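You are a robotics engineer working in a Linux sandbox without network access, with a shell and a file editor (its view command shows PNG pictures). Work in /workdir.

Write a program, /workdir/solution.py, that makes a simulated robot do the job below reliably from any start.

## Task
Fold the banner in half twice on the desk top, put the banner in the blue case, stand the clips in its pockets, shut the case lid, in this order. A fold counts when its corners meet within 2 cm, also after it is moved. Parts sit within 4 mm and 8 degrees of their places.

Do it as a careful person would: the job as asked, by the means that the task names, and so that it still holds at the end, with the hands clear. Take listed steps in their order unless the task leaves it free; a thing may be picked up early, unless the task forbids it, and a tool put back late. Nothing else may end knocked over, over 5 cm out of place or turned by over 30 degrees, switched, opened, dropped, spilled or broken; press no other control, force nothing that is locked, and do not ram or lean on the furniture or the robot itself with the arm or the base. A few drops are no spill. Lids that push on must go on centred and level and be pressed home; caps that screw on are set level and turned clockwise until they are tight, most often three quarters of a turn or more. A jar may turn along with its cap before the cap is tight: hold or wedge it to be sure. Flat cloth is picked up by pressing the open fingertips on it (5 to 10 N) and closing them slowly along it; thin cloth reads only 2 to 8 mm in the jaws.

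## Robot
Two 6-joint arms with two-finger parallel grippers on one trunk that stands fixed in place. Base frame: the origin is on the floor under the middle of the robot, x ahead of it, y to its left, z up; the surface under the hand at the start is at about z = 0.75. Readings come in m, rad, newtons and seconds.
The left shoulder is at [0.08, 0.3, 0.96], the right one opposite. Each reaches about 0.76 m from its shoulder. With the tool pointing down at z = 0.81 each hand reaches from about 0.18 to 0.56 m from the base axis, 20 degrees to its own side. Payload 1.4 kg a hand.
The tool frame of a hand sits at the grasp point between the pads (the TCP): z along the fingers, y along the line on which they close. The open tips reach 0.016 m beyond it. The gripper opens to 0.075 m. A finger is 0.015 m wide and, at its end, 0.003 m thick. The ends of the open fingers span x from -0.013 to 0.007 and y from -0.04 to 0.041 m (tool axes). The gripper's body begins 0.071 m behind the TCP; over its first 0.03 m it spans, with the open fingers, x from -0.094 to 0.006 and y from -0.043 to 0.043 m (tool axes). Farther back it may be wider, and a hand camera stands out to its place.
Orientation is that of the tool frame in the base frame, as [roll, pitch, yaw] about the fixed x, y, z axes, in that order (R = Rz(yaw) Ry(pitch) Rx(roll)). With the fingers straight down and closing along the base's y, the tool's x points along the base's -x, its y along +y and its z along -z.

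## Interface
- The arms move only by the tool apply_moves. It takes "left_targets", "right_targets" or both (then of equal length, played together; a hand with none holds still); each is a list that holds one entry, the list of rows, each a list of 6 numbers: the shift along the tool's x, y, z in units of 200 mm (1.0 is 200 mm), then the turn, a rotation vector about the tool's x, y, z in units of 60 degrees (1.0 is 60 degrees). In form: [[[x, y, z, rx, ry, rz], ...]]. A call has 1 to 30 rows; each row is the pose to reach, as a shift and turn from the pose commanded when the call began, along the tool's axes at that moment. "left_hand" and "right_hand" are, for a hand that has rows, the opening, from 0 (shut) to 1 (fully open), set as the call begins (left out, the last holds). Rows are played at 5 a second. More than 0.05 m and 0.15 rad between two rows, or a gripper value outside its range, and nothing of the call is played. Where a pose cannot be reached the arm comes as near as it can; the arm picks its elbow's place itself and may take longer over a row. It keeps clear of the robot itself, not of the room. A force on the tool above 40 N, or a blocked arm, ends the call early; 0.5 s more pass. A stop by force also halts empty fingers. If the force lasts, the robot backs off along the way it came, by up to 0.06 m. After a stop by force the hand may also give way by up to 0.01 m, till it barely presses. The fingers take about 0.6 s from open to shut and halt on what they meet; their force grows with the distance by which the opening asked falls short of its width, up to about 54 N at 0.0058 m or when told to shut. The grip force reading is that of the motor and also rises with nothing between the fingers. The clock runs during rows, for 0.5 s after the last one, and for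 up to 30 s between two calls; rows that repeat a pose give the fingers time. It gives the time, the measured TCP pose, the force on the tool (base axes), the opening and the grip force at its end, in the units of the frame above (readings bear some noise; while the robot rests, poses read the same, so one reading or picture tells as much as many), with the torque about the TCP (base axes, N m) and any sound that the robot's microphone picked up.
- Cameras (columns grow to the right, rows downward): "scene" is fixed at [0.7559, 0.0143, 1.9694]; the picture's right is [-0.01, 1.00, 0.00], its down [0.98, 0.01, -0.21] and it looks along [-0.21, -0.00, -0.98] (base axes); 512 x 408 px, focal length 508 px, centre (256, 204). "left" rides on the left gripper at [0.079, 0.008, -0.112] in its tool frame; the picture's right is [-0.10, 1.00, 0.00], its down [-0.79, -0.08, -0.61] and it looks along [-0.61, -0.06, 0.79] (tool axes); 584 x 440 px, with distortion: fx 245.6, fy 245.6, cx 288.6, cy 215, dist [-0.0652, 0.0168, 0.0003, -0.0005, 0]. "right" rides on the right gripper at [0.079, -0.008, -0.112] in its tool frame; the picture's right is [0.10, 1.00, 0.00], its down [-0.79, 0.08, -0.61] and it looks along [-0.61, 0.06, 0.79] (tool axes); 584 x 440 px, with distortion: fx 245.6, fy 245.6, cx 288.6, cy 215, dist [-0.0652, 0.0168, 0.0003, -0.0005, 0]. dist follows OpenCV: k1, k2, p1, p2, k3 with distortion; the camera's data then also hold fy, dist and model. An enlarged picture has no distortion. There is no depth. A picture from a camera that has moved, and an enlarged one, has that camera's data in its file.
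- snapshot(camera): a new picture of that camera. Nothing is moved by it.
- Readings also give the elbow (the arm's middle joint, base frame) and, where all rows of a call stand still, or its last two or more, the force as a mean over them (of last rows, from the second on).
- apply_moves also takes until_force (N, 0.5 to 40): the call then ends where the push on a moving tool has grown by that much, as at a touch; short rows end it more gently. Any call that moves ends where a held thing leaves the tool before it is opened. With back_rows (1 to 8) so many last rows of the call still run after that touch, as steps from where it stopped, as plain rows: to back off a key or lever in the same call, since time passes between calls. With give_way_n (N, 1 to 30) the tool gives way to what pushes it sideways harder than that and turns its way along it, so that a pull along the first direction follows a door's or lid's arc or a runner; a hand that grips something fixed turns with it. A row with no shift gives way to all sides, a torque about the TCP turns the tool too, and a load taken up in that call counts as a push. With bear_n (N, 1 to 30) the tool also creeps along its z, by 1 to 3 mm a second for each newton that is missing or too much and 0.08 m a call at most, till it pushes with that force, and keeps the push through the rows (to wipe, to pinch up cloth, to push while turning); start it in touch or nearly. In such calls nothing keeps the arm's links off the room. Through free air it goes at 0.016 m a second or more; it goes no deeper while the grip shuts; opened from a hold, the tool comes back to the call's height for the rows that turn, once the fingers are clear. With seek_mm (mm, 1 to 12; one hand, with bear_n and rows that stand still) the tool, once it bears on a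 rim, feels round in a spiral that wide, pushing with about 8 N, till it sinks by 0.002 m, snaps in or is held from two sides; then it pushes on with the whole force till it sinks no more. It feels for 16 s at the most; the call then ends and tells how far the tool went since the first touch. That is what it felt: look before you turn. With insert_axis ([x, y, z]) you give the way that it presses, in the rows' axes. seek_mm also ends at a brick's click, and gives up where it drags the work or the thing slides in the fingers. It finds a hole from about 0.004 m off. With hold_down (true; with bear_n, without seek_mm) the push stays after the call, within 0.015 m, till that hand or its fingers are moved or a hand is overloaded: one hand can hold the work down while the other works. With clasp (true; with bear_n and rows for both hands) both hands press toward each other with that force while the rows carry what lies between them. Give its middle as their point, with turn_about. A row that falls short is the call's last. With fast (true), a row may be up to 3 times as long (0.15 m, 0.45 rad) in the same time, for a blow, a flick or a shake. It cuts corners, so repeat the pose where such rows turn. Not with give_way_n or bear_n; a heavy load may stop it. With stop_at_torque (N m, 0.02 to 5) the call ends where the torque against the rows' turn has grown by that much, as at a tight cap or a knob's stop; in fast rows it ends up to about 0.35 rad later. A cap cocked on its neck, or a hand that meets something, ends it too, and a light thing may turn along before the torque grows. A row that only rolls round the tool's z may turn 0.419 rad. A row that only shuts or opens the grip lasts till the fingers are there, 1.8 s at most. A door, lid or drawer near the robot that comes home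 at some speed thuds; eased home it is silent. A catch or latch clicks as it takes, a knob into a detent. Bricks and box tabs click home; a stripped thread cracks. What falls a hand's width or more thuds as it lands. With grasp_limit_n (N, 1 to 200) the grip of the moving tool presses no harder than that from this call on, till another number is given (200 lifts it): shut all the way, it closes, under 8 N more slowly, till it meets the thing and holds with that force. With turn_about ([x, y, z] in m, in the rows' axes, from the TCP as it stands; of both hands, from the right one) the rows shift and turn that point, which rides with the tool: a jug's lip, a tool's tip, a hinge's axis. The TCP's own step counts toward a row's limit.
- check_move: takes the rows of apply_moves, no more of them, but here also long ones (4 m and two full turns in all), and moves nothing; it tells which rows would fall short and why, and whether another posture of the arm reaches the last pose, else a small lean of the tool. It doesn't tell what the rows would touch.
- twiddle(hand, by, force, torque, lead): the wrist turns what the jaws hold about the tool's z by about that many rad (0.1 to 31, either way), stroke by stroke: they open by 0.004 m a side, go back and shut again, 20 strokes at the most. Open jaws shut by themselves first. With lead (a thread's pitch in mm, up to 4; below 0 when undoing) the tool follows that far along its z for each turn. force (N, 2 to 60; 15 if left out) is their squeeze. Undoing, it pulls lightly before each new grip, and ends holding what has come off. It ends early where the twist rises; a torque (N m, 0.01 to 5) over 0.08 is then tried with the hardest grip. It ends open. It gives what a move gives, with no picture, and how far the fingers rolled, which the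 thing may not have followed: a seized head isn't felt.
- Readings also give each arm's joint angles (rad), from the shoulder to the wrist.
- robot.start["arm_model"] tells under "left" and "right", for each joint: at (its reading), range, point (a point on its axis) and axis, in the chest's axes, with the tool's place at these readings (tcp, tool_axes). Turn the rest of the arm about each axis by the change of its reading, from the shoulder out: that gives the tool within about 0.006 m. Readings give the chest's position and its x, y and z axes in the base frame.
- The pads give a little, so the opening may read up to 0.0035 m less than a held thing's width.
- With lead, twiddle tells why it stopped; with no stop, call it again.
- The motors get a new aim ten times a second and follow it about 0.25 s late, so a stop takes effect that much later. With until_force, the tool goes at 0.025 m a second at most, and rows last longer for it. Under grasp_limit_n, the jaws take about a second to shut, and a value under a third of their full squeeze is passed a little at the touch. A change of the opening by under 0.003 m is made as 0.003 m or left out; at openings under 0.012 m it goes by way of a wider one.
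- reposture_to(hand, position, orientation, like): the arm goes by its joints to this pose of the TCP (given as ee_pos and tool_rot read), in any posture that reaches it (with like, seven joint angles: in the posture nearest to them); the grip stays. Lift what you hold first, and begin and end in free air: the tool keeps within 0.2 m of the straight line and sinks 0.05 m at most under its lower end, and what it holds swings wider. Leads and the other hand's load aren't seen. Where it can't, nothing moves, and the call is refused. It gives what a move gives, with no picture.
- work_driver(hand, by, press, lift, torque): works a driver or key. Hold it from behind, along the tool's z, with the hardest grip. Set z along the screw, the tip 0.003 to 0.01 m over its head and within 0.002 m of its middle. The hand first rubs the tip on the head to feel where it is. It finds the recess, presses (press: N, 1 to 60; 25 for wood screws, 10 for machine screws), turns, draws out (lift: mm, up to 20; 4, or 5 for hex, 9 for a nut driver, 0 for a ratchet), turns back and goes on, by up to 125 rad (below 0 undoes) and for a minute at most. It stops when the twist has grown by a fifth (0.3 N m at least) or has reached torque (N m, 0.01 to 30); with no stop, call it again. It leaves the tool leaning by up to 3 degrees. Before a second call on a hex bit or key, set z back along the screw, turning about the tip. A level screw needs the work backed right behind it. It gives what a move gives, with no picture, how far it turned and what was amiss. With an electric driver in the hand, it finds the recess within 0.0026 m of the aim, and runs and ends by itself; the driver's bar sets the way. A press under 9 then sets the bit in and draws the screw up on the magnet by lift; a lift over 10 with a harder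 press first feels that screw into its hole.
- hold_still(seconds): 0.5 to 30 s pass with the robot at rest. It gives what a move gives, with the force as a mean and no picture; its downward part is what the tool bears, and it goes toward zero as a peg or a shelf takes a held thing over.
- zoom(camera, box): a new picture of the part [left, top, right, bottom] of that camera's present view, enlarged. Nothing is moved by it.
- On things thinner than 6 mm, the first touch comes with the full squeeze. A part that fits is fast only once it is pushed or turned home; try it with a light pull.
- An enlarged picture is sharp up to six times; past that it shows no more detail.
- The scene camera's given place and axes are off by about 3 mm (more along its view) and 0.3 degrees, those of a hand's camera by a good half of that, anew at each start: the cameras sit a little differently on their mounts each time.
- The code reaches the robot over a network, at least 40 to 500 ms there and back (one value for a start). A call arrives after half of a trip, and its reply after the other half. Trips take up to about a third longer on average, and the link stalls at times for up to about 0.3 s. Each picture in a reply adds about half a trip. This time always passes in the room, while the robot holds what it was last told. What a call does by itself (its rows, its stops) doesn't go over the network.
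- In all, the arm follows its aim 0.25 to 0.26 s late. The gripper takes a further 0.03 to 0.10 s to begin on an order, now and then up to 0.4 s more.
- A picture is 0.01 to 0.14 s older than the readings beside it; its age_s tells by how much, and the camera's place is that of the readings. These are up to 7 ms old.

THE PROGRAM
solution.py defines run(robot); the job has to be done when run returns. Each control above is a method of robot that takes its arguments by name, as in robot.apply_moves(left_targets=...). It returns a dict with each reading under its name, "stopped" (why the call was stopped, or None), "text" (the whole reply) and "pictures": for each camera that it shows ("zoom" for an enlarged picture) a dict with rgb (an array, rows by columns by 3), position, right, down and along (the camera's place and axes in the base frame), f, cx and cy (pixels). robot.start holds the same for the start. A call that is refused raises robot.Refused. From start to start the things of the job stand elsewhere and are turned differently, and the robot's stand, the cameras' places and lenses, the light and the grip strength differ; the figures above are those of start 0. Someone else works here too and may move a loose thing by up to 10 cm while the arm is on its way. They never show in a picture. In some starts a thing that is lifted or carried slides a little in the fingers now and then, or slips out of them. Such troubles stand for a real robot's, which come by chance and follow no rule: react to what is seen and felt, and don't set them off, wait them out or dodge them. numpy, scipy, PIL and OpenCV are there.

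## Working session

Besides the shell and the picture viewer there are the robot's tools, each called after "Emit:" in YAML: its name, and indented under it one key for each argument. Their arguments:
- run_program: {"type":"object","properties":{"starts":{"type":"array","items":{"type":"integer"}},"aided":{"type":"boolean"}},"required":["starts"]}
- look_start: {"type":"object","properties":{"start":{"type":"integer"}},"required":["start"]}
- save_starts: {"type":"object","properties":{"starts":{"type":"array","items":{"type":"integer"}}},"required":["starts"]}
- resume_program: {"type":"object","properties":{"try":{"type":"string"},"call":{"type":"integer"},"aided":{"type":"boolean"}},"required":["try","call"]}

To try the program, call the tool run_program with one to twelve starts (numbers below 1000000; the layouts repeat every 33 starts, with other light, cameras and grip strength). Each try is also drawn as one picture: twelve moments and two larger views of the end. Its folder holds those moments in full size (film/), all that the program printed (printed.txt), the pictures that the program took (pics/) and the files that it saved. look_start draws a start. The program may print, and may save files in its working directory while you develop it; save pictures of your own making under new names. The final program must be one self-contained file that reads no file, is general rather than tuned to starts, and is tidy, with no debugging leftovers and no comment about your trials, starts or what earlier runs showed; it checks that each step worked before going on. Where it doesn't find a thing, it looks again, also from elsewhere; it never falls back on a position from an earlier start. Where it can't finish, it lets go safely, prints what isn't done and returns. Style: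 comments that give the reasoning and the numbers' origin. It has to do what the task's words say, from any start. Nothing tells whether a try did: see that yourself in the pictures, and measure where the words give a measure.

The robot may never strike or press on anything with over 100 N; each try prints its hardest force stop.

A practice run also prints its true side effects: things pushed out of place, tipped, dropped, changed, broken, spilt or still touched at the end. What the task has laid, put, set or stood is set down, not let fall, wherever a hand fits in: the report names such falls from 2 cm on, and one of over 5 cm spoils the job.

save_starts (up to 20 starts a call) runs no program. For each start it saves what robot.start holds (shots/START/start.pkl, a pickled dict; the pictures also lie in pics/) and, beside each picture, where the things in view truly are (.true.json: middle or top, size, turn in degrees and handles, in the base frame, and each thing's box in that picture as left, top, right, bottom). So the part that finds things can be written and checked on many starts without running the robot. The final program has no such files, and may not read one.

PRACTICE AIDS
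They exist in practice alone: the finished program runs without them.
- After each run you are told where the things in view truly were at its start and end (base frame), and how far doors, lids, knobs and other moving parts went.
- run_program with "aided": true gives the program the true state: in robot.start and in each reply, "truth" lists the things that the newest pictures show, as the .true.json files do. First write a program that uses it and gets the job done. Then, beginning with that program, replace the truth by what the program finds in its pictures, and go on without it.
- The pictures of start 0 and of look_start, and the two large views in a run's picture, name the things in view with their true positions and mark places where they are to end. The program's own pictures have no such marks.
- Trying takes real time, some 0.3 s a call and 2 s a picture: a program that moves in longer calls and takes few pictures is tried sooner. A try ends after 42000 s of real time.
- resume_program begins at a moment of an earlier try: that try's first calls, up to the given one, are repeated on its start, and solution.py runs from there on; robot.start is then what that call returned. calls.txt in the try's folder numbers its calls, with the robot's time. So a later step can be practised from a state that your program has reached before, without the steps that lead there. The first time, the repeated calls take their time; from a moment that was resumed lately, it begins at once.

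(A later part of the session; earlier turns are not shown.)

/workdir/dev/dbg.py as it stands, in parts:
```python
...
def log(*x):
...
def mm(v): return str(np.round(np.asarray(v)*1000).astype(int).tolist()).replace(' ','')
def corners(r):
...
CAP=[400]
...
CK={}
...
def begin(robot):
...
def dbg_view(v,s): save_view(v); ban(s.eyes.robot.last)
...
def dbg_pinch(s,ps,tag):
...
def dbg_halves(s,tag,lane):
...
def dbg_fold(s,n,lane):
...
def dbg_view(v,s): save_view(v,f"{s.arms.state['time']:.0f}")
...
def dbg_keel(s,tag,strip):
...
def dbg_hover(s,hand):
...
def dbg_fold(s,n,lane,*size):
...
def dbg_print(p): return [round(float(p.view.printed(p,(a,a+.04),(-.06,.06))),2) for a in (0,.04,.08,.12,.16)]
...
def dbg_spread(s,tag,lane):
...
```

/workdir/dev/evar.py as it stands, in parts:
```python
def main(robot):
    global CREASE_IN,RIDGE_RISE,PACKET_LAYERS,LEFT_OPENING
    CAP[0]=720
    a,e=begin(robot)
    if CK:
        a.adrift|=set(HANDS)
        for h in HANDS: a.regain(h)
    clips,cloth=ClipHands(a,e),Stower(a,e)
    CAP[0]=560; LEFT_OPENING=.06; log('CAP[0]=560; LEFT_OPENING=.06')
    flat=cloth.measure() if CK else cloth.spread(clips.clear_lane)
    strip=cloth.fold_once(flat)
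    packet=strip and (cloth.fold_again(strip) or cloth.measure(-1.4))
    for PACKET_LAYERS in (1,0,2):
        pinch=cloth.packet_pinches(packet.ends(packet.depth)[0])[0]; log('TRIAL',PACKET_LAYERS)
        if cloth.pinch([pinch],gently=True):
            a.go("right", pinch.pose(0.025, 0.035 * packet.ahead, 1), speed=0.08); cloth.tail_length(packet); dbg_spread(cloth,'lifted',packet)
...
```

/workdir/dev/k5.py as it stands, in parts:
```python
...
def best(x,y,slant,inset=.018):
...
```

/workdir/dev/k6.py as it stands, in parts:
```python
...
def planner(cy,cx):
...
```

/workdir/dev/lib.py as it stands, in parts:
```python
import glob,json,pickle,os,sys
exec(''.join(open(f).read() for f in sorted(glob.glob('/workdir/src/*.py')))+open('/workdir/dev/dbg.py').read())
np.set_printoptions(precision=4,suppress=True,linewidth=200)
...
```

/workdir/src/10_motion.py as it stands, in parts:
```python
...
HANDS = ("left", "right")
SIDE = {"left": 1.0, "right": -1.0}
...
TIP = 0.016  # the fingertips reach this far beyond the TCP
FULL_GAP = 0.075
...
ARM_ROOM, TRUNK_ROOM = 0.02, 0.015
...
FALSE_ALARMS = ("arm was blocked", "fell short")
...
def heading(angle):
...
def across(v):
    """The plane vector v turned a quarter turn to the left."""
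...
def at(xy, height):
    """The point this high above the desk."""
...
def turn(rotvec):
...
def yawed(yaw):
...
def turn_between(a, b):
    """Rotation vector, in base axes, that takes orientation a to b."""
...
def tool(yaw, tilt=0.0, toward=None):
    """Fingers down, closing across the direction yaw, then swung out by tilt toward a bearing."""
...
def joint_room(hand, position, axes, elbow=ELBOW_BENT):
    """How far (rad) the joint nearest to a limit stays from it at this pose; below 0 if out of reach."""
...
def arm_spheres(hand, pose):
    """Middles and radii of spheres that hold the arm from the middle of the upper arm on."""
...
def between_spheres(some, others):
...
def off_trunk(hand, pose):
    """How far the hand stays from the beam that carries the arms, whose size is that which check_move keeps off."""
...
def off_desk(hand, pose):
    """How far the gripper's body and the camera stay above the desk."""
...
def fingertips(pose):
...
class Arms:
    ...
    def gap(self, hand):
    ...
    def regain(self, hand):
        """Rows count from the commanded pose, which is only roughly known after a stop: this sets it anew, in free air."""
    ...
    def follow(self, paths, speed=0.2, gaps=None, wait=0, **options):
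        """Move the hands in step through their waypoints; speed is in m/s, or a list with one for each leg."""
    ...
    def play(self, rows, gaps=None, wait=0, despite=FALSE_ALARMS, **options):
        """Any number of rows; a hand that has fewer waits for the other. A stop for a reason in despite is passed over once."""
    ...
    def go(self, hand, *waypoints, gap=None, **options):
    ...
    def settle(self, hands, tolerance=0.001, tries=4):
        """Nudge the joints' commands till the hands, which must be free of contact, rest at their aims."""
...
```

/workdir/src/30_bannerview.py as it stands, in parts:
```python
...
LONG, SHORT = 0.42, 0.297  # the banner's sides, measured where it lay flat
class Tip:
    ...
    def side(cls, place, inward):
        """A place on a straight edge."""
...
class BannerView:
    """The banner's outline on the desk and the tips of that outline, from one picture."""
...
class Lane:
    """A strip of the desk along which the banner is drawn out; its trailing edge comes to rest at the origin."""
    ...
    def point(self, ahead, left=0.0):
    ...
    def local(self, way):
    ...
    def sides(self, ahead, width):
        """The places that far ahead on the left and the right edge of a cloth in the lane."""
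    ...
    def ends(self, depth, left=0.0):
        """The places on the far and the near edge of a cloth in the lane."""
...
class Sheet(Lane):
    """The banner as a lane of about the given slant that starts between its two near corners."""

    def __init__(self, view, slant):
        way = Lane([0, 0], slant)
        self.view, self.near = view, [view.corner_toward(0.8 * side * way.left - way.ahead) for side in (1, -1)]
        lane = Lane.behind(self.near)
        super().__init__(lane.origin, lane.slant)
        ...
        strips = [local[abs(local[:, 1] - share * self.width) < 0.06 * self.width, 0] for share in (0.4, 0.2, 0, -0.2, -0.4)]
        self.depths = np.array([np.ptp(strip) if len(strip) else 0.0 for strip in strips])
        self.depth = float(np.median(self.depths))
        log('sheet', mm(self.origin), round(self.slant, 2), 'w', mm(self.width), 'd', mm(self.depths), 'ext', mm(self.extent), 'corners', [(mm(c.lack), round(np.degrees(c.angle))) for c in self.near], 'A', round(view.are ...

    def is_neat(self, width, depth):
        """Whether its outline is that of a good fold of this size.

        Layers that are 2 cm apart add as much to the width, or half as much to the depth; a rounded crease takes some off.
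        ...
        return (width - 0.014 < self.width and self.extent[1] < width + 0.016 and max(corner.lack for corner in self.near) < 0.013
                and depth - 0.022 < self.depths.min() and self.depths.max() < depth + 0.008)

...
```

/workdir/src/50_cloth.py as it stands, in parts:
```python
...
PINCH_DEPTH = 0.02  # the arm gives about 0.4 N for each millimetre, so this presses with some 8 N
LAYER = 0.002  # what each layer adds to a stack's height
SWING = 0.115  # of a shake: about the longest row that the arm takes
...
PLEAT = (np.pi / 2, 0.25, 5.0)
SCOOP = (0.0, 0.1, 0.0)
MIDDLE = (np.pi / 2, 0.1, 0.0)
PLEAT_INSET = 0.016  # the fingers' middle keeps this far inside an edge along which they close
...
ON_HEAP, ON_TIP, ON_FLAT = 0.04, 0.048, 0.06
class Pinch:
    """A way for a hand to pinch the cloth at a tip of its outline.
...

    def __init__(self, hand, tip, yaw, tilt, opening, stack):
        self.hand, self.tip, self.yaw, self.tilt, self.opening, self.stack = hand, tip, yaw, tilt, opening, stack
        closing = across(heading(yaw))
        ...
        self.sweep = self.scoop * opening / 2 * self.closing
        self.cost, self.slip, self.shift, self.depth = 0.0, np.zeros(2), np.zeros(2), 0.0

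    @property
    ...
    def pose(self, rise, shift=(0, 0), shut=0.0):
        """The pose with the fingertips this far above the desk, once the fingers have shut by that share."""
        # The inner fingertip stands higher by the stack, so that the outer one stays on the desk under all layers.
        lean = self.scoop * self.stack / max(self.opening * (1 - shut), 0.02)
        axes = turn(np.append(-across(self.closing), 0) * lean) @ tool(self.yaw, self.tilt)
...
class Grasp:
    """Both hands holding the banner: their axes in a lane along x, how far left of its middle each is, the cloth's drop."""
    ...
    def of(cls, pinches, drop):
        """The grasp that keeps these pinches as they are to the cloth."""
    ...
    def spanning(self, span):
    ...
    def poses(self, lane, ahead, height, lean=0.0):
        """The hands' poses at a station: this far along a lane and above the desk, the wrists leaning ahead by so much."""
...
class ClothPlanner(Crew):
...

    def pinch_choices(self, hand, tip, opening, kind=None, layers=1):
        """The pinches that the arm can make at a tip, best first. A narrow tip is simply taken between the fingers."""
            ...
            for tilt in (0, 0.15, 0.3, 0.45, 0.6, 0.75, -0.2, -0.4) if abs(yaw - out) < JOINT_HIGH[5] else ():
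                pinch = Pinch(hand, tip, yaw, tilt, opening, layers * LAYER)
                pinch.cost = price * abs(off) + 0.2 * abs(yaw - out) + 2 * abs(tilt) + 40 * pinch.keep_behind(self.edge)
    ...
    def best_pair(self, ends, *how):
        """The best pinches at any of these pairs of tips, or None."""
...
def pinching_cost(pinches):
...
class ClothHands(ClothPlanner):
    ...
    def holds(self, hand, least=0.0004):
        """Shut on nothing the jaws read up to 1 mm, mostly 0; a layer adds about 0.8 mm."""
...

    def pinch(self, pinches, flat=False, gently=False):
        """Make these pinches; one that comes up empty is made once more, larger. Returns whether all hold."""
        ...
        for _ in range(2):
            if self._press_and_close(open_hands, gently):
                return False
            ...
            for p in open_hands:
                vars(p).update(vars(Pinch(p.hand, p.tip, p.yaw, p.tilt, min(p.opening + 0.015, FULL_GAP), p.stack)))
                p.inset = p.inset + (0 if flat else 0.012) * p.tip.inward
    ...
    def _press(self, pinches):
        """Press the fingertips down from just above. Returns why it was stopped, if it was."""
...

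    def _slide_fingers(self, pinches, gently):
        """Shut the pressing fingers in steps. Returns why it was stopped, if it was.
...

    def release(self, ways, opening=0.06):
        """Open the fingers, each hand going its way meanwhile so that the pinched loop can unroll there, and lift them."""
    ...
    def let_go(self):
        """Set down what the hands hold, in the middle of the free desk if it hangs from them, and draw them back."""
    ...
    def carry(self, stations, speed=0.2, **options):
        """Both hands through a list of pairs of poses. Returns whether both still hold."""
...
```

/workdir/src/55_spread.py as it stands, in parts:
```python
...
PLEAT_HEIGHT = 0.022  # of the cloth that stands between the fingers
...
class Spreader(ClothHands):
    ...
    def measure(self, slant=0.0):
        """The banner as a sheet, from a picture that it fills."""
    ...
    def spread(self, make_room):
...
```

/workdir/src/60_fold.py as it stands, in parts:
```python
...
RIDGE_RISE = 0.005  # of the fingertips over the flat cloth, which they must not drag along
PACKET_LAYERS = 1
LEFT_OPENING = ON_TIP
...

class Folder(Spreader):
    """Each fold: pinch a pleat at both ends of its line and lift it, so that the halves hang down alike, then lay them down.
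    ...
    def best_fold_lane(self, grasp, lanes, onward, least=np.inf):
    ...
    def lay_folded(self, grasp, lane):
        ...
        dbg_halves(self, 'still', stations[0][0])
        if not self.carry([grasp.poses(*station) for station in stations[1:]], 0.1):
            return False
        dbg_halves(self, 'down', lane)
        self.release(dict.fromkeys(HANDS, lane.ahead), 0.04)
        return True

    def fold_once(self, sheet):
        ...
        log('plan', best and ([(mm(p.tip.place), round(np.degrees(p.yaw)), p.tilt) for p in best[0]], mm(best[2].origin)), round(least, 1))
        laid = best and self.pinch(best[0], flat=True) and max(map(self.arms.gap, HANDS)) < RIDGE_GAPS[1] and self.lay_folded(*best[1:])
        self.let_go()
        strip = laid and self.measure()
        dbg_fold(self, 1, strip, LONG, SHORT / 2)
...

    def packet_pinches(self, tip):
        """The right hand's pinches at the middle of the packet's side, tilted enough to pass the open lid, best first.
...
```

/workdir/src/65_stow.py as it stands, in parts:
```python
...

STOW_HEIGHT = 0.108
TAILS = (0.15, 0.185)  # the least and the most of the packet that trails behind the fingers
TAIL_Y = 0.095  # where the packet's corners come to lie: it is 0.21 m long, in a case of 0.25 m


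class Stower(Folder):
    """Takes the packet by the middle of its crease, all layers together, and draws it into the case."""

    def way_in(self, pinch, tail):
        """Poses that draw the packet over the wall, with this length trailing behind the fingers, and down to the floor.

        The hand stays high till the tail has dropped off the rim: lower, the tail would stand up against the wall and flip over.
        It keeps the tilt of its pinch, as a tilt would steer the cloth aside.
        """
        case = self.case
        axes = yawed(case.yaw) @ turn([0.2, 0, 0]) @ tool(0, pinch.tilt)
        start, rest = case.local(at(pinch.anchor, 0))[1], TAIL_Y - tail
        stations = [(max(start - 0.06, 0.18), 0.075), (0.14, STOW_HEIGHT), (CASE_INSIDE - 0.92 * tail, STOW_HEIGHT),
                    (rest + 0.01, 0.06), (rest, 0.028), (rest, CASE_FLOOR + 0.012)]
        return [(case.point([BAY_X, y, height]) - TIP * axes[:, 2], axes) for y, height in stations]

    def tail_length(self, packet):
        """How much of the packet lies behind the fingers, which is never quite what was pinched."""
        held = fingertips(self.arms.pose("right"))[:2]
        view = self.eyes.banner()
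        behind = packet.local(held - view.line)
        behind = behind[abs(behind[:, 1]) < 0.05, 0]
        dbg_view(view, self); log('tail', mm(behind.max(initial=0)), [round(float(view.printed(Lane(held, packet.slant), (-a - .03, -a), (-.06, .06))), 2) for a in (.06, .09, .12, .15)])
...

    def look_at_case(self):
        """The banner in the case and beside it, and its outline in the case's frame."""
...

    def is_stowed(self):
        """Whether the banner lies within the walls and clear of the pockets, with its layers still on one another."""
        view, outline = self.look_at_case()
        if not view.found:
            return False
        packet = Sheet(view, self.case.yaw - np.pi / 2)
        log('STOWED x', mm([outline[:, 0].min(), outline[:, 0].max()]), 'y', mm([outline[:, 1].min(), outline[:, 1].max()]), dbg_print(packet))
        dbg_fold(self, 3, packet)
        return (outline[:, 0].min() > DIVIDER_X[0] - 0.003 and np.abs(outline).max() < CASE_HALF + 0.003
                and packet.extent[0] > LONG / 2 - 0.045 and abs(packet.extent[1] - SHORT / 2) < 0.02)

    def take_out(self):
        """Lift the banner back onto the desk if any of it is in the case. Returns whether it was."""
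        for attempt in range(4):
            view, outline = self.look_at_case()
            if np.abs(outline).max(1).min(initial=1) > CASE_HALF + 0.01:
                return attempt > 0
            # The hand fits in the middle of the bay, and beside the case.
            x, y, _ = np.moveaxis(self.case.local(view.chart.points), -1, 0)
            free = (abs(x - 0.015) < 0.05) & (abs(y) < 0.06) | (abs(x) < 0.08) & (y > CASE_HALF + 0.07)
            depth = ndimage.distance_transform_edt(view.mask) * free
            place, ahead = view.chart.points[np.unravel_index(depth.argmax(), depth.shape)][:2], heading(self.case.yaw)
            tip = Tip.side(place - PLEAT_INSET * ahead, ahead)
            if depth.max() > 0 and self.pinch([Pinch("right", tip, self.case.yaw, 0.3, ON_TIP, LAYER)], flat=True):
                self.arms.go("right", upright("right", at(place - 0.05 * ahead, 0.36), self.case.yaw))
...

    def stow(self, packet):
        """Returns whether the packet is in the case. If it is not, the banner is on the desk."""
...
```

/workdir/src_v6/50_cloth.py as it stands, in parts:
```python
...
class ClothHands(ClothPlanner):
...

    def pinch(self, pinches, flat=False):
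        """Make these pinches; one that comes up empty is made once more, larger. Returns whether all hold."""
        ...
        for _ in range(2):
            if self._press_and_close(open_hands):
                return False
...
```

```bash
cd /workdir && cp -r src src_v10 && python3 - <<'P'
p='src/50_cloth.py'; s=open(p).read()
s=s.replace("def pinch(self, pinches, flat=False, gently=False):","def pinch(self, pinches, flat=False):").replace("self._press_and_close(open_hands, gently)","self._press_and_close(open_hands)")
a=s.index("    def _slide_fingers"); b=s.index("    def release(self")
s=s[:a]+'''    def _slide_fingers(self, pinches):
        """Shut the pressing fingers in steps. Returns why it was stopped, if it was."""
        for share in (1 / 3, 2 / 3, 1):
            stopped = self.arms.play({p.hand: [p.pose(-p.depth, p.shift, share)] for p in pinches},
                                     {p.hand: p.opening * (1 - share) for p in pinches}, grasp_limit_n=30)
            # Cloth that shifts between the fingers is reported as lost; whether it is shows in the end.
            if stopped and "left the tool" not in stopped:
                return stopped
        return None

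    def _press_and_close(self, pinches):
        arms, stopped = self.arms, self._press(pinches)
        if stopped:
            return stopped
        for p in pinches:
            p.slip, p.floor = np.split(arms.pose(p.hand)[0] - p.pose(0)[0], [2])
        dbg_pinch(self, pinches, 'press')
        stopped = self._slide_fingers(pinches)
        dbg_pinch(self, pinches, 'shut')
        arms.follow({p.hand: [p.pose(0.025, shut=1)] for p in pinches}, 0.12, {p.hand: 0 for p in pinches}, wait=1,
                    despite=FALSE_ALARMS + ("left the tool",))
        dbg_pinch(self, pinches, 'up')
        return stopped

'''+s[b:]
s=s.replace("            p.slip, p.floor = np.split(arms.pose(p.hand)[0] - p.pose(0)[0], [2])\n","            off = arms.pose(p.hand)[0] - p.pose(0)[0]\n            p.slip, p.floor = off[:2], off[2]\n")
s=s.replace("        self.cost, self.slip, self.shift, self.depth = 0.0, np.zeros(2), np.zeros(2), 0.0\n","        self.cost, self.shift, self.depth = 0.0, np.zeros(2), 0.0\n        self.slip, self.floor = np.zeros(2), 0.0  # where the fingertips read while they press\n")
s=s.replace("SCOOP = (0.0, 0.1, 0.0)\n","")
s=s.replace("def pinch_choices(self, hand, tip, opening, kind=None, layers=1):","def pinch_choices(self, hand, tip, opening, kind=None):").replace("Pinch(hand, tip, yaw, tilt, opening, layers * LAYER)","Pinch(hand, tip, yaw, tilt, opening)")
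s=s.replace("""    def __init__(self, hand, tip, yaw, tilt, opening, stack):
        self.hand, self.tip, self.yaw, self.tilt, self.opening, self.stack = hand, tip, yaw, tilt, opening, stack""","""    def __init__(self, hand, tip, yaw, tilt, opening):
        self.hand, self.tip, self.yaw, self.tilt, self.opening = hand, tip, yaw, tilt, opening""")
s=s.replace("""        # The inner fingertip stands higher by the stack, so that the outer one stays on the desk under all layers.
        lean = self.scoop * self.stack / max""","""        # The inner fingertip stands higher by a layer, so that the outer one stays on the desk.
        lean = self.scoop * LAYER / max""")
s=s.replace("min(p.opening + 0.015, FULL_GAP), p.stack)","min(p.opening + 0.015, FULL_GAP))")
s=s.replace("LAYER = 0.002  # what each layer adds to a stack's height","LAYER = 0.002  # the height of the cloth as it lies")
open(p,'w').write(s)

p='src/30_bannerview.py'; s=open(p).read()
s=s.replace('''    """The banner as a lane of about the given slant that starts between its two near corners."""

    def __init__(self, view, slant):''','''    """The banner as a lane of about the given slant that starts between its two near corners.

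    Where a hand hides its far edge, a place on that edge is given.
    """

    def __init__(self, view, slant, far=None):''')
s=s.replace("""        self.depths = np.array([np.ptp(strip) if len(strip) else 0.0 for strip in strips])
""","""        self.depths = np.array([(strip.max() if far is None else self.local(far - self.origin)[0]) - strip.min() if len(strip) else 0.0
                                for strip in strips])
""")
s=s.replace('''    def is_neat(self, width, depth):
        """Whether its outline is that of a good fold of this size.
''','''    def is_neat(self, width, depth, doubt=0.0):
        """Whether its outline is that of a good fold of this size, if its depth is in doubt by so much.
''')
s=s.replace("and depth - 0.022 < self.depths.min() and self.depths.max() < depth + 0.008)","and depth - 0.022 - doubt < self.depths.min() and self.depths.max() < depth + 0.008 + doubt)")
open(p,'w').write(s)

p='src/60_fold.py'; s=open(p).read()
a=s.index("PACKET_LAYERS = 1"); b=s.index("class Folder")
s=s[:a]+'''RIDGE_DRAG = 0.025  # each millimetre that the pleat is dragged gathers about 1.4 mm more cloth into the ridge's open end
RIDGE_INSETS = {"left": 0.012, "right": 0.018}  # of the hands' places from the ridge's ends
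# Shut on a ridge, the jaws read 1.7 to 2 mm for its outer layer or the crease, 3 mm for both layers, 12 mm if its top is flat.
RIDGE_GAPS = {"left": (0.0011, 0.007), "right": (0.0024, 0.007)}
SLIDING_GAP = 0.018  # loose round the packet's crease, yet too narrow for it to fall over
LEANS = np.arange(0, 0.76, 0.15)


class Astride:
    """A way for a hand to stand astride a ridge of the cloth, this far along the ridge's lane.

    Two hands on one ridge are so near each other that they have to tilt apart along it and to lean to their own sides.
    """

    def __init__(self, hand, ridge, ahead, opening, tilt, lean):
        self.hand, self.ridge, self.ahead, self.opening, self.tilt = hand, ridge, ahead, opening, tilt
        self.axes = yawed(ridge.slant) @ turn([-SIDE[hand] * lean, 0, 0]) @ tool(0, tilt)
        # The right hand takes the ridge first, and by leaning would twist it.
        self.cost = (3 if hand == "right" else 1) * lean + 0.4 * abs(tilt)
        self.height = RIDGE_RISE

    def pose(self, height, shut=0.0, back=0.0):
        """The pose with the lowest corner of the fingertips this far above the desk, once they have shut by that share."""
        corner = (1 - shut) * self.opening / 2 * abs(self.axes[2, 1]) + 0.007 * abs(self.axes[2, 0])
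        return at(self.ridge.point(self.ahead - back), height + corner) - TIP * self.axes[:, 2], self.axes


'''+s[b:]
s=s.replace('''        dbg_halves(self, 'down', lane)
        self.release(dict.fromkeys(HANDS, lane.ahead), 0.04)
        return True
''','''        dbg_halves(self, 'down', lane)
        return True
''').replace("""        if not self.carry([grasp.poses(*station) for station in stations[1:]], 0.1):
            return False
        dbg_halves(self, 'down', lane)
        return True
""","""        return self.carry([grasp.poses(*station) for station in stations[1:]], 0.1)
""")
s=s.replace("""        laid = best and self.pinch(best[0], flat=True) and max(map(self.arms.gap, HANDS)) < RIDGE_GAPS[1] and self.lay_folded(*best[1:])
        self.let_go()
""","""        laid = best and self.pinch(best[0], flat=True) and max(map(self.arms.gap, HANDS)) < RIDGE_GAPS["left"][1] and self.lay_folded(*best[1:])
        if laid:
            dbg_halves(self, 'down', best[2])
            self.release(dict.fromkeys(HANDS, best[2].ahead), 0.04)
        self.let_go()
""")
a=s.index("    def packet_pinches")
s=s[:a]+'''    def ways_astride(self, hand, ridge, ahead, opening, tilts, leans):
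        """Those that the arm can make, best first."""
        def is_possible(pose):
            return (joint_room(hand, *pose) > 0.08 and off_trunk(hand, pose) > TRUNK_ROOM and off_desk(hand, pose) > 0.008
                    and self.case.clearance(hand, pose, walls=False) > 0.03)

        ways = [Astride(hand, ridge, ahead, opening, tilt, lean) for tilt, lean in product(tilts, leans)]
        return sorted((way for way in ways if is_possible(way.pose(RIDGE_RISE, 1)) and is_possible(way.pose(0.035))), key=lambda way: way.cost)

    def ridge_grips(self, strip, depth):
        """The best pleat at the middle of a strip's crease and the two hands' ways to take its ridge; empty if there are none."""
        crease = strip.ends(depth + PLEAT_INSET - CREASE_IN)[0]
        pleats = [p for p in self.pinch_choices("left", crease, ON_FLAT, MIDDLE)
                  if abs(p.yaw) < 1 and joint_room("left", *p.pose(0.02, RIDGE_DRAG * strip.ahead)) > 0.08]
        # The pleat's slack takes up the first 4 mm of the drag.
        ridge = Lane(strip.point(RIDGE_DRAG - 0.004), strip.slant)
        rights = [(right, arm_spheres("right", right.pose(RIDGE_RISE, 1)))
                  for right in self.ways_astride("right", ridge, RIDGE_INSETS["right"], ON_FLAT, LEANS, LEANS[:5])]
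        lefts = [(left, [arm_spheres("left", left.pose(*stage)) for stage in ((RIDGE_RISE, 1), (0.03, 0), (0.09, 0))])
                 for left in self.ways_astride("left", ridge, depth - RIDGE_INSETS["left"], ON_FLAT, (-0.3, -0.15, 0, 0.15), LEANS)]
        pairs = [[right, left] for (right, holding), (left, coming) in product(rights, lefts)
                 if all(between_spheres(holding, stage) > ARM_ROOM + 0.005 for stage in coming)]
        return pleats[:1] + min(pairs, key=pinching_cost) if pleats and pairs else []

    def raise_ridge(self, pleat):
        """Pinch the pleat and drag it away from the open side. Returns whether it was held all the way.

        The strip's halves swing in behind it, and push up a ridge of both layers right across.
        """
        drag = -RIDGE_DRAG * pleat.tip.inward
        raised_it = self.pinch([pleat], flat=True) and not self.arms.go(
            "left", *(pleat.pose(pleat.floor + rise, drag, 1) for rise in (0.02, 0.008)), speed=0.05) and self.holds("left")
        if raised_it:
            self.release({"left": np.zeros(2)}, 0.04)
        self.let_go()
        return raised_it

    def take_ridge(self, astride):
        """Shut the fingers on the ridge just above the flat cloth: pressing, they would slide the upper layer over the lower."""
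        arms, hand = self.arms, astride.hand
        if self.travel({hand: astride.pose(0.035)}, {hand: astride.opening}, 0.11, wait=1):
            return False
        arms.settle([hand], 0.003, 2)
        dbg_hover(self, hand); log('   hover', hand[0], mm(arms.pose(hand)[0] - arms.aim[hand][0]))
        # The desk is felt for, as the hand's height is known to no better than a centimetre.
        for height in np.arange(0.014, -0.03, -0.005):
            if arms.go(hand, astride.pose(height), speed=0.1):
                return False
            lag = arms.pose(hand)[0][2] - arms.aim[hand][0][2]
            if lag > 0.007:
                break
        astride.height = height + lag + RIDGE_RISE
        arms.go(hand, astride.pose(astride.height), speed=0.05)
        arms.settle([hand], 0.0015, 3)
        dbg_hover(self, hand); log('   risen', mm(astride.height), mm(arms.pose(hand)[0] - arms.aim[hand][0]))
        return self.shut_on(astride, (1 / 3, 2 / 3, 1))

    def shut_on(self, astride, shares):
        """Returns whether the fingers have all that they should between them."""
        arms, hand = self.arms, astride.hand
        for shut in shares:
            arms.play({hand: [astride.pose(astride.height, shut)]}, {hand: (1 - shut) * astride.opening}, wait=int(shut == 1),
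                      grasp_limit_n=30, despite=("left the tool",))
        dbg_hover(self, hand); log('   shut', mm(arms.pose(hand)[0] - arms.aim[hand][0]), arms.gap(hand))
        return RIDGE_GAPS[hand][0] < arms.gap(hand) < RIDGE_GAPS[hand][1]

    def crease_grip(self, grasp, lane):
        """The right hand's best way to stand astride the middle of the packet's crease, tilted to pass the lid; or None."""
        crease = Lane(lane.point(grasp.drop, grasp.lefts["right"] - RIDGE_INSETS["right"]), lane.slant + np.pi / 2)
        return next(iter(self.ways_astride("right", crease, SHORT / 4, SLIDING_GAP, LEANS[3:], LEANS[:4])), None)

    def ease_of_stowing(self, grasp, lane):
        """What it costs to take the packet by its crease and to steer it into the case, where it lies in a lane."""
        grip = self.crease_grip(grasp, lane)
        aside = lane.point(grasp.drop)[0] - self.case.place[0] - BAY_X
        return grip.cost + 2 * abs(lane.slant + np.pi / 2) + 5 * abs(aside) if grip else np.inf

    def slide_along(self, grip, lane):
        """Let go of the packet, the right hand staying astride its crease and moving to the middle. Returns whether it got there.

        The crease then still stands upright and can be taken with all its layers. Once it has fallen over, any pinch shifts them.
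        """
        arms = self.arms
        self.release({"left": lane.ahead}, 0.04)
        self.park(["left"])
        start = grip.pose(grip.height, back=grip.ahead - RIDGE_INSETS["right"])
        if arms.go("right", start, speed=0.06) or arms.grip({"right": SLIDING_GAP}, wait=2, despite=("left the tool",)):
            return False
        dbg_hover(self, 'right'); dbg_spread(self, 'opened', lane)
        return not arms.go("right", grip.pose(grip.height), speed=0.04, wait=2)

    def looks_folded(self, lane):
        """Whether the packet's corners lie together, or cannot be seen for the hand at its crease."""
        low, high = lane.origin - 0.17, lane.origin + 0.17
        view = BannerView(self.eyes.desk(low, high), low, high)
        if not view.found or not view.seen[lane.local(view.line - lane.origin)[:, 0] < OVERDRAW + 0.08].all():
            dbg_view(view, self); dbg_spread(self, 'FOLD2 unseen', lane)
            return True
        packet = Sheet(view, lane.slant, fingertips(self.arms.pose("right"))[:2] + 0.028 * lane.ahead)
        dbg_fold(self, 2, packet, SHORT / 2, LONG / 2, 0.012)
        return packet.is_neat(SHORT / 2, LONG / 2, 0.012)

    def fold_again(self, strip):
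        """One end of the strip onto the other. If the corners meet, returns the right hand's stance at the crease, else None.

        From above, the fingers would catch only the upper layer at the open side. So the pleat is begun at the crease,
        where the layers are one, and stands right across before the hands take it.
        """
        grips = self.ridge_grips(strip, strip.depth)
        if not grips:
            return None
        pleat, right, left = grips
        axes = {"left": tool(np.pi / 2, min(left.tilt, max(right.tilt, 0.45) - 0.75)), "right": tool(np.pi / 2, max(right.tilt, 0.45))}
        grasp = Grasp(axes, dict.fromkeys(HANDS, 0.0), LONG / 2 - PLEAT_HEIGHT).spanning(left.ahead - right.ahead)
        lanes = self.lanes((SHORT / 2, SHORT / 2), LONG / 2, np.arange(-1.5, -0.5, 0.15), (0.04, 0.07, 0.1))
        lane, cost = self.best_fold_lane(grasp, lanes, lambda lane: self.ease_of_stowing(grasp, lane))
        log('plan', pleat.tilt, mm(right.ridge.point(right.ahead)), [(round(k.tilt, 2), round(float(np.arcsin(k.axes[2, 1])), 2)) for k in (left, right)], lane and (mm(lane.origin), round(lane.slant, 2)), round(cost, 1))
        laid = lane and self.raise_ridge(pleat)
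        dbg_keel(self, 'ridge', strip)
        if laid and self.take_ridge(right) and self.take_ridge(left) and self.lay_folded(grasp, lane):
            dbg_halves(self, 'down', lane)
            grip = self.crease_grip(grasp, lane)
            grip.height = right.height
            if self.slide_along(grip, lane) and self.looks_folded(lane):
                return grip
        self.let_go()
        return None
'''
open(p,'w').write(s)

p='src/65_stow.py'; s=open(p).read()
a=s.index("STOW_HEIGHT ="); b=s.index("    def look_at_case")
s=s[:a]+'''STOW_HEIGHT = 0.108
TAIL = 0.18  # how much of the packet trails behind the fingers
TAIL_Y = 0.097  # where the packet's corners come to lie: it is 0.21 m long, in a case of 0.25 m


class Stower(Folder):
    """Takes the packet by the middle of its crease, all layers together, and draws it into the case."""

    def way_in(self, grip):
        """Poses that draw the packet over the wall and down to the floor.

        The hand stays high till the tail has dropped off the rim: lower, the tail would stand up against the wall and flip over.
        It keeps the tilt of its grip, as a tilt would steer the cloth aside.
        """
        case = self.case
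        axes = yawed(case.yaw) @ turn([0.2, 0, 0]) @ tool(0, grip.tilt)
        start, rest = case.local(fingertips(grip.pose(0)))[1], TAIL_Y - TAIL
        stations = [(max(start - 0.06, 0.18), 0.075), (0.14, STOW_HEIGHT), (CASE_INSIDE - 0.92 * TAIL, STOW_HEIGHT),
                    (rest + 0.01, 0.06), (rest, 0.028), (rest, CASE_FLOOR + 0.012)]
        return [(case.point([BAY_X, y, height]) - TIP * axes[:, 2], axes) for y, height in stations]

    def draw_in(self, grip):
        if self.shut_on(grip, [1]) and not self.arms.go("right", *self.way_in(grip), speed=[0.1] * 2 + [0.06] * 4) and self.holds("right"):
            dbg_hover(self, 'right'); dbg_spread(self, 'inside', Lane(self.case.place, 0))
            self.release({"right": -0.4 * across(heading(self.case.yaw))}, 0.04)

'''+s[b:]
a=s.index("    def is_stowed"); b=s.index("    def take_out")
s=s[:a]+'''    def is_stowed(self):
        """Whether the banner lies within the walls and clear of the pockets, with its layers still on one another.

        The hand looks from above, as the wall may hide the corners from the scene camera.
        """
        case = self.case
        self.travel({"right": looking_pose("right", case.point([-0.05, 0.03, 0.17]), case.point([BAY_X, 0.03, 0]))}, wait=2)
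        camera = self.eyes.from_hand("right")
        change, _, match = self.eyes.register(camera, camera.position, [0.006] * 3 + [0.02] * 3, (14, 8, 4, 3))
        view = BannerView(self.eyes.without_lid(camera.moved(change, camera.position)), case.place - 0.16, case.place + 0.16, CASE_FLOOR + 0.002)
        self.park()
        dbg_view(view, self)
        if not view.found:
            return False
        packet, outline = Sheet(view, case.yaw - np.pi / 2), (view.line - case.place) @ yawed(case.yaw)[:2, :2]
        log('STOWED x', mm([outline[:, 0].min(), outline[:, 0].max()]), 'y', mm([outline[:, 1].min(), outline[:, 1].max()]), dbg_print(packet), round(match, 2), mm(change))
        dbg_fold(self, 3, packet, SHORT / 2, LONG / 2 - 0.01, 0.015)
        return (outline[:, 0].min() > DIVIDER_X[0] - 0.006 and np.abs(outline).max() < CASE_HALF + 0.006
                and packet.extent[0] > LONG / 2 - 0.05 and abs(packet.extent[1] - SHORT / 2) < 0.025)

'''+s[b:]
s=s.replace("Pinch(\"right\", tip, self.case.yaw, 0.3, ON_TIP, LAYER)","Pinch(\"right\", tip, self.case.yaw, 0.3, ON_TIP)")
a=s.index("    def stow(self")
s=s[:a]+'''    def stow(self, grip):
        """Returns whether the packet is in the case. If it is not, the banner is on the desk."""
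        self.draw_in(grip)
        if not self.holds("right") and self.is_stowed():
            return True
        self.let_go()
        self.take_out()
        return False

    def pack(self, make_room):
        """Spread, fold twice and stow. Whichever of these goes wrong, the banner is spread out anew."""
        while True:
            sheet = self.spread(make_room)
            self.locate_case()
            strip = self.fold_once(sheet)
            grip = strip and self.fold_again(strip)
            if grip and self.stow(grip):
                return
'''
open(p,'w').write(s)
s=open('dev/dbg.py').read()
s+='''
_tr=Folder.take_ridge
def _tr2(s,k):
    r=_tr(s,k); dbg_keel(s,k.hand,k.ridge); return r
Folder.take_ridge=_tr2
'''
open('dev/dbg.py','w').write(s)
open('dev/e25.tpl','w').write('''def main(robot):
    global CREASE_IN,RIDGE_RISE,RIDGE_DRAG
    CAP[0]=720
    a,e=begin(robot)
    if CK:
        a.adrift|=set(HANDS)
        for h in HANDS: a.regain(h)
    clips,cloth=ClipHands(a,e),Stower(a,e)
    VARIANT
    flat=cloth.measure() if CK else cloth.spread(clips.clear_lane)
    strip=cloth.fold_once(flat)
    grip=strip and cloth.fold_again(strip)
    if grip: log('STOW RESULT',cloth.stow(grip))
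    cloth.let_go()
''')
P
grep -n "def looking_pose" -A16 src/*.py; cat dev/k6.py | head -20; cat dev/mock.py | grep -n "CLOTH" -A3 | head -80
```

```text
src/45_calibration.py:15:def looking_pose(hand, point, target):
src/45_calibration.py-16-    """A pose at the point whose camera has the target in the half of its picture that the fingers leave free."""
src/45_calibration.py-17-    way = target - point - UP * 0.11
src/45_calibration.py-18-    yaw = bearing(way)
src/45_calibration.py-19-    out = outward(hand, point)
src/45_calibration.py-20-    yaw = out + np.clip(wrap(yaw - out), -1.6, 1.6)
src/45_calibration.py-21-    tilt = max(0.0, np.arctan2(norm(way[:2]) + 0.08, -way[2]) - 0.35)
src/45_calibration.py-22-    return within_reach(hand, (point, tool(yaw, min(tilt, 0.8))))
src/45_calibration.py-23-
src/45_calibration.py-24-
src/45_calibration.py-25-class Calibration:
src/45_calibration.py-26-    """A linear least-squares estimate of the case's place, the scene camera's error and each arm's errors."""
src/45_calibration.py-27-
src/45_calibration.py-28-    def __init__(self, eyes):
src/45_calibration.py-29-        self.eyes, self.case = eyes, eyes.case
src/45_calibration.py-30-        mount = [0.0017] * 3 + [0.003] * 3
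src/45_calibration.py-31-        spread = np.concatenate([[0.03, 0.03, 0.05], [0.003] * 3 + [0.005] * 3, [0.035] * 6, mount, [0.035] * 6, mount])
exec(open('dev/lib.py').read())
import types
def planner(cy,cx):
    e=types.SimpleNamespace(case=Case(cx,cy,0)); e.first_case=e.case
    return Stower(None,e)
if __name__=='__main__':
  for cy,cx in ((-.115,.435),(-.165,.385),(-.215,.485)):
    s=planner(cy,cx); print('case',cy,cx)
    lane0=Lane([s.edge+.04,cy+.42],0.0)
    p=s.best_pair([lane0.sides(HEM,LONG)],ON_FLAT,PLEAT); g=Grasp.of(p,SHORT-HEM-PLEAT_HEIGHT)
    axes={h:tool(-0.4*SIDE[h]) for h in HANDS}; g0=Grasp(axes,{h:SIDE[h]*.19 for h in HANDS},DROPS[LONG])
    for lane in sorted(s.lanes((LONG,LONG),g.drop,[0.0],(0.035,0.06)),key=lambda l:tuple(l.origin)):
        print(mm(lane.origin),round(lane.cost,2),'strain',round(s.strain(g0,lane,g0.drop,.012),2),round(s.strain(g,lane,g.drop,.012),2),'ease',[round(s.ease_when_flat(Lane(lane.origin+d,sl)),2) for d,sl in (([0,0],0),([.02,0],0),([.02,.01],.07),([.04,.01],0))])
125:if os.environ.get('CLOTH'): M.clips=[]; ClipHands.stand_clips=ClipHands.clear_lane=LidHand.shut_lid=lambda s:None
126-run(M); sys.stdout.write(open('log.txt').read() if os.path.exists('log.txt') else '')
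```

```bash
cd /workdir && python3 - <<'P'
p='src/65_stow.py'; s=open(p).read()
s=s.replace('''    def draw_in(self, grip):
        if self.shut_on''','''    def draw_in(self, grip):
        if not self.eyes.check_case(self.case):
            self.eyes.find_case(self.eyes.scene())
        if self.shut_on''')
open(p,'w').write(s)
P
sed -n 60,126p dev/mock.py; cat > dev/k10.py <<'P'
exec(open('dev/k6.py').read().split("if __name__")[0])
import time
for cy,cx in [(-.515,.435),(-.465,.485),(-.315,.435),(-.265,.385),(-.265,.485),(-.215,.435),(-.215,.485),(-.165,.385),(-.115,.435)]:
    s=planner(cy,cx); t0=time.time()
    lane0=Lane([max(s.edge,.23)+.035,cy+.42],0.0)
    p=s.best_pair([lane0.sides(SHORT/2,LONG)],ON_FLAT,PLEAT); g=Grasp.of(p,SHORT/2-PLEAT_HEIGHT)
    onward = lru_cache(None)(lambda lane: np.mean([pinching_cost(s.ridge_grips(Lane(lane.origin + off, 0.0), SHORT / 2)) for off in (-0.01, 0.01)]))
    l1,c1=s.best_fold_lane(g,s.lanes((LONG, LONG), SHORT / 2, [0.0], (0.035, 0.06, 0.09, 0.12)),onward); t1=time.time()
    G=s.ridge_grips(l1,.147)
    pleat,right,left=G
    axes = {"left": tool(np.pi / 2, min(left.tilt, max(right.tilt, 0.45) - 0.75)), "right": tool(np.pi / 2, max(right.tilt, 0.45))}
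    grasp = Grasp(axes, dict.fromkeys(HANDS, 0.0), LONG / 2 - PLEAT_HEIGHT).spanning(left.ahead - right.ahead)
    lanes = s.lanes((SHORT / 2, SHORT / 2), LONG / 2, np.arange(-1.5, -0.5, 0.15), (0.04, 0.07, 0.1))
    l2,c2=s.best_fold_lane(grasp,lanes,lambda lane:s.ease_of_stowing(grasp,lane)); t2=time.time()
    k=s.crease_grip(grasp,l2); W=s.way_in(k); end=grasp.poses(l2,grasp.drop,.012)['right']; st=k.pose(.005,back=.056)
    lp=looking_pose("right", s.case.point([-0.05, 0.03, 0.17]), s.case.point([BAY_X, 0.03, 0]))
    d=lambda k:f"{k.tilt:.2f}/{abs(np.arcsin(k.axes[2,1])):.2f}"
    print(cy,cx,'strip',mm(l1.origin),round(c1,1),'P',pleat.tilt,'R',d(right),'L',d(left),'| lane',mm(l2.origin),round(l2.slant,2),round(c2,1),'grip',d(k),'turn',np.degrees(turn_between(end[1],st[1])).round(),'room',round(joint_room('right',*st),2),round(off_trunk('right',st),3),
      'way',round(min(joint_room('right',*w) for w in W),2),round(min(s.case.clearance('right',w,walls=False) for w in W),3),'look',round(s.case.clearance('right',lp,walls=False),2),round(joint_room('right',*lp),2),f't {t1-t0:.1f} {t2-t1:.1f}')
P
python3 dev/k10.py
```

```text
                for r in rows:
                    pose=(o+A@r[:3]*.2,A@turn(r[3:]*np.pi/3))
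                    if stride(last,pose)>(.15 if k.get('fast') else .05): raise s.Refused('row too long')
                    last=pose; q=joints_for(h,*pose)[0]; s.q[h]=np.clip(s.q[h],q-JOINT_DRAG/.8,q+JOINT_DRAG/.8); now=pose_for(h,s.q[h])
                    if s.held.get(h)=='lid': v=s.case.local(now[0])-HINGE; s.case.lid=np.arctan2(v[2],-v[0]); s.case.lid*=s.case.lid>.15
                    c=s.case.clearance(h,now,False)
                    if c<0.01 and s.held.get(h)!='lid' and s.case.lid>1: log('MOCK near lid',h,round(c,3),now[0].round(3))
                    low=arm_spheres(h,now); z=(low[0][:,2]-low[1])[[5,6,7,8,9,14,15]].min()
                    if z<.75: log('MOCK low',h,round(z,3))
                    bb=np.linalg.norm(np.maximum(np.abs(low[0]-[0,0,.45])-[.163,.44,.4],0),axis=1)-low[1]
                    if bb.min()<0.005: log('MOCK beam',h,round(bb.min(),3),bb.argmin())
                    track.setdefault(h,[]).append(now)
                s.cmd[h]=last
                if isinstance(s.held.get(h),tuple): c,dp,dR=s.held[h]; p,R=pose_for(h,s.q[h]); c[0],c[1]=p+R@dp,R@dR; c[0][2]=max(c[0][2],.754 if norm(p[:2]-s.case.place)<.16 else .75)
        D=[between_arms({h:track[h][i] if h in track else pose_for(h,s.q[h]) for h in HANDS}) for i in range(n)]
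        if min(D)<0.005: log('MOCK arms near',round(min(D),3),np.argmin(D),n)
        s.t+=.2*n+.7; return s.state()
    def render(s,pic,shape):
        pic=dict(pic,rgb=np.zeros(shape+(3,),np.uint8)); c=Camera(pic)
        px=np.stack(np.meshgrid(np.arange(shape[1]),np.arange(shape[0])),-1).reshape(-1,2); rays=c.rays(px)
        rgb=np.tile([150.,135,110],(len(px),1)); depth=np.full(len(px),np.inf)
        cs=s.case.solid()
        if s.stage>=6: k=np.flatnonzero((cs.paints==1)&(abs(cs.halves[:,1]-POCKET_HALF[1])<1e-4)); cs.middles[k,2]-=.0075
        parts=[(cs,[(150,150,160),(50,95,190)])]+[(CLIP.placed(*k),[0,(210,110,45)]) for k in s.clips]
        parts.append((Solid.of([([-.28,-.025,-.002],[-.258,.025,.002],1)],.01).placed(s.case.point(HINGE),turn([0,s.case.lid,0])),[0,(210,110,45)]))
        for so,col in parts:
            P=c.pixels(so.edges()[0]); m=((px>P.min(0)-9)&(px<P.max(0)+9)).all(1); i=np.flatnonzero(m)
            if len(i)==0: continue
            pa,d=so.trace(c.position,rays[i]); hit=d<depth[i]
            for v in (0,1): rgb[i[hit&(pa==v)]]=col[v]
            depth[i[hit]]=d[hit]
        m=np.zeros(shape,np.uint8); P=s.poly(); P=np.vstack([np.linspace(a,b,9) for a,b in zip(P,np.roll(P,-1,0))]); cv2.fillPoly(m,[(c.pixels([at(p,.003) for p in P])*8).round().astype(np.int32)],1,shift=3)
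        rgb[(m.ravel()>0)&((depth==np.inf)|(s.stage>=6))]=(85,50,140)
        for P in s.stripes():
            m=np.zeros(shape,np.uint8); P=s.lp(P); P=np.vstack([np.linspace(a,b,9) for a,b in zip(P,np.roll(P,-1,0))]); cv2.fillPoly(m,[(c.pixels([at(p,.003) for p in P])*8).round().astype(np.int32)],1,shift=3)
            rgb[(m.ravel()>0)&(depth==np.inf)]=(170,160,190)
        pic['rgb']=cv2.GaussianBlur(rgb.reshape(shape+(3,)),(0,0),.7).astype(np.uint8); return pic
    def reply(s,k,pic):
        s.t+=.2; P=s.poly()
        return dict(time=round(s.t,1),pictures={k:pic},stopped=None,text='',truth=[dict(name='banner',own_corners=[at(p,0.004).round(3).tolist() for p in (P[[0,0,3,3]] if s.stage==4 else P[[0]*4] if s.stage>=5 else P[[0,2,7,9]] if len(P)==10 else P[:4])],lies_open=0,top_z=0)]+[dict(name='clip',centre=c[0].round(4).tolist(),yaw=round(np.degrees(bearing(c[1][:,0]))),tilt=0) for c in s.clips])
    def snapshot(s,camera):
        pic=dict(s.start['pictures'][camera])
        if camera!='scene':
            p,R=pose_for(camera,s.q[camera]); o,ax=s.cam[camera]; pic.update(position=p+R@o,right=R@ax[0],down=R@ax[1],along=R@ax[2])
        return s.reply(camera,s.render(pic,pic['rgb'].shape[:2]))
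    def zoom(s,camera,box):
        p=dict(s.start['pictures']['scene']); k=min(512/(box[2]-box[0]),408/(box[3]-box[1]))
        p['f']*=k; p['cx']=(p['cx']-box[0])*k; p['cy']=(p['cy']-box[1])*k
        if 'fy' in p: p['fy']*=k
        return s.reply('zoom',s.render(p,(int(k*(box[3]-box[1])),int(k*(box[2]-box[0])))))
_sp=ClothHands.span; ClothHands.span=lambda s:min(_sp(s),(0.39 if M.tails<2 else 0.475) if M.stage<2 else 0.38)
_ly=Spreader.lay; _tt=Spreader.take_tail; _bl=Folder.best_lane; _rl=Folder.release
def ly(s,grasp,k):
    r=_ly(s,grasp,k)
    if r: M.lane=r; M.stage=min(M.stage+1,3); log('MOCK stage',M.stage,'lane',mm(M.lane.origin-M.o),round(M.lane.slant,2))
    return r
def tt(s,h): M.holder=h; M.tails+=1; return _tt(s,h)
def bl(s,*k): r=_bl(s,*k); M.next=r[0] or M.next; return r
def rl(s,ways,opening=0.06):
    _rl(s,ways,opening)
    if opening==0.04 and M.folding and len(ways)==2: M.lane=M.next; M.stage+=1
Spreader.lay=ly; Spreader.take_tail=tt; Folder.best_lane=bl; Folder.release=rl; _fo=Folder.fold_once; Folder.fold_once=lambda s,k:setattr(M,'folding',1) or _fo(s,k); Mock.tails=Mock.passes=Mock.folding=0; Mock.holder='left'
n=int(sys.argv[1]); os.makedirs(f'/tmp/mock/{n}',exist_ok=True); os.chdir(f'/tmp/mock/{n}'); os.system('rm -f log.txt view*')
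M=Mock(n); M.lane=Lane(M.o+[.04,.44],0.0); M.stage=int(sys.argv[2]) if len(sys.argv)>2 else 0
cv2.setNumThreads(1)
if os.environ.get('CLOTH'): M.clips=[]; ClipHands.stand_clips=ClipHands.clear_lane=LidHand.shut_lid=lambda s:None
run(M); sys.stdout.write(open('log.txt').read() if os.path.exists('log.txt') else '')
-0.515 0.435 strip [320,-32] 2.0 P 0.3 R 0.75/0.00 L 0.00/0.75 | lane [369,160] -1.2 1.8 grip 0.45/0.00 turn [-8. 21. -0.] room 1.07 0.074 way 0.56 0.074 look 0.15 0.51 t 1.6 3.3
-0.465 0.485 strip [345,18] 1.8 P 0.3 R 0.75/0.00 L 0.00/0.75 | lane [401,185] -0.75 2.8 grip 0.60/0.00 turn [-10.  10.  -0.] room 0.94 0.151 way 0.8 0.084 look 0.14 0.47 t 2.0 2.9
-0.315 0.435 strip [320,108] 0.9 P 0 R 0.75/0.00 L -0.15/0.30 | lane [404,232] -1.5 1.4 grip 0.45/0.00 turn [-1. 17.  0.] room 1.11 0.042 way 1.01 0.074 look 0.14 0.59 t 2.7 3.6
-0.265 0.385 strip [320,188] 1.0 P 0 R 0.75/0.00 L -0.15/0.30 | lane [404,282] -1.5 1.1 grip 0.45/0.00 turn [-1. 17.  0.] room 0.84 0.042 way 0.83 0.074 look 0.14 0.61 t 2.7 3.2
-0.265 0.485 strip [345,158] 1.1 P 0 R 0.75/0.00 L 0.00/0.75 | lane [424,252] -1.5 1.6 grip 0.45/0.00 turn [-2. 23.  0.] room 0.94 0.062 way 0.65 0.074 look 0.14 0.51 t 1.9 2.3
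-0.215 0.435 strip [350,208] 1.3 P 0 R 0.60/0.15 L 0.00/0.75 | lane [402,279] -1.35 1.7 grip 0.45/0.00 turn [-3. 14.  0.] room 0.84 0.072 way 0.81 0.074 look 0.14 0.56 t 2.3 3.5
-0.215 0.485 strip [345,208] 1.2 P 0 R 0.60/0.15 L 0.00/0.75 | lane [422,279] -1.35 2.1 grip 0.45/0.00 turn [-4. 20.  0.] room 0.76 0.092 way 0.5 0.074 look 0.14 0.49 t 1.8 2.9
-0.165 0.385 strip [320,228] 1.7 P 0 R 0.75/0.15 L -0.15/0.30 | lane [404,262] -1.5 1.2 grip 0.45/0.00 turn [-1. 17.  0.] room 0.96 0.042 way 0.77 0.074 look 0.15 0.57 t 2.0 2.2
-0.115 0.435 strip [295,308] 2.1 P 0 R 0.30/0.60 L -0.15/0.30 | lane [364,317] -1.05 2.1 grip 0.60/0.00 turn [ 1. -2. -0.] room 0.84 0.097 way 0.72 0.084 look 0.15 0.47 t 1.4 3.2
```

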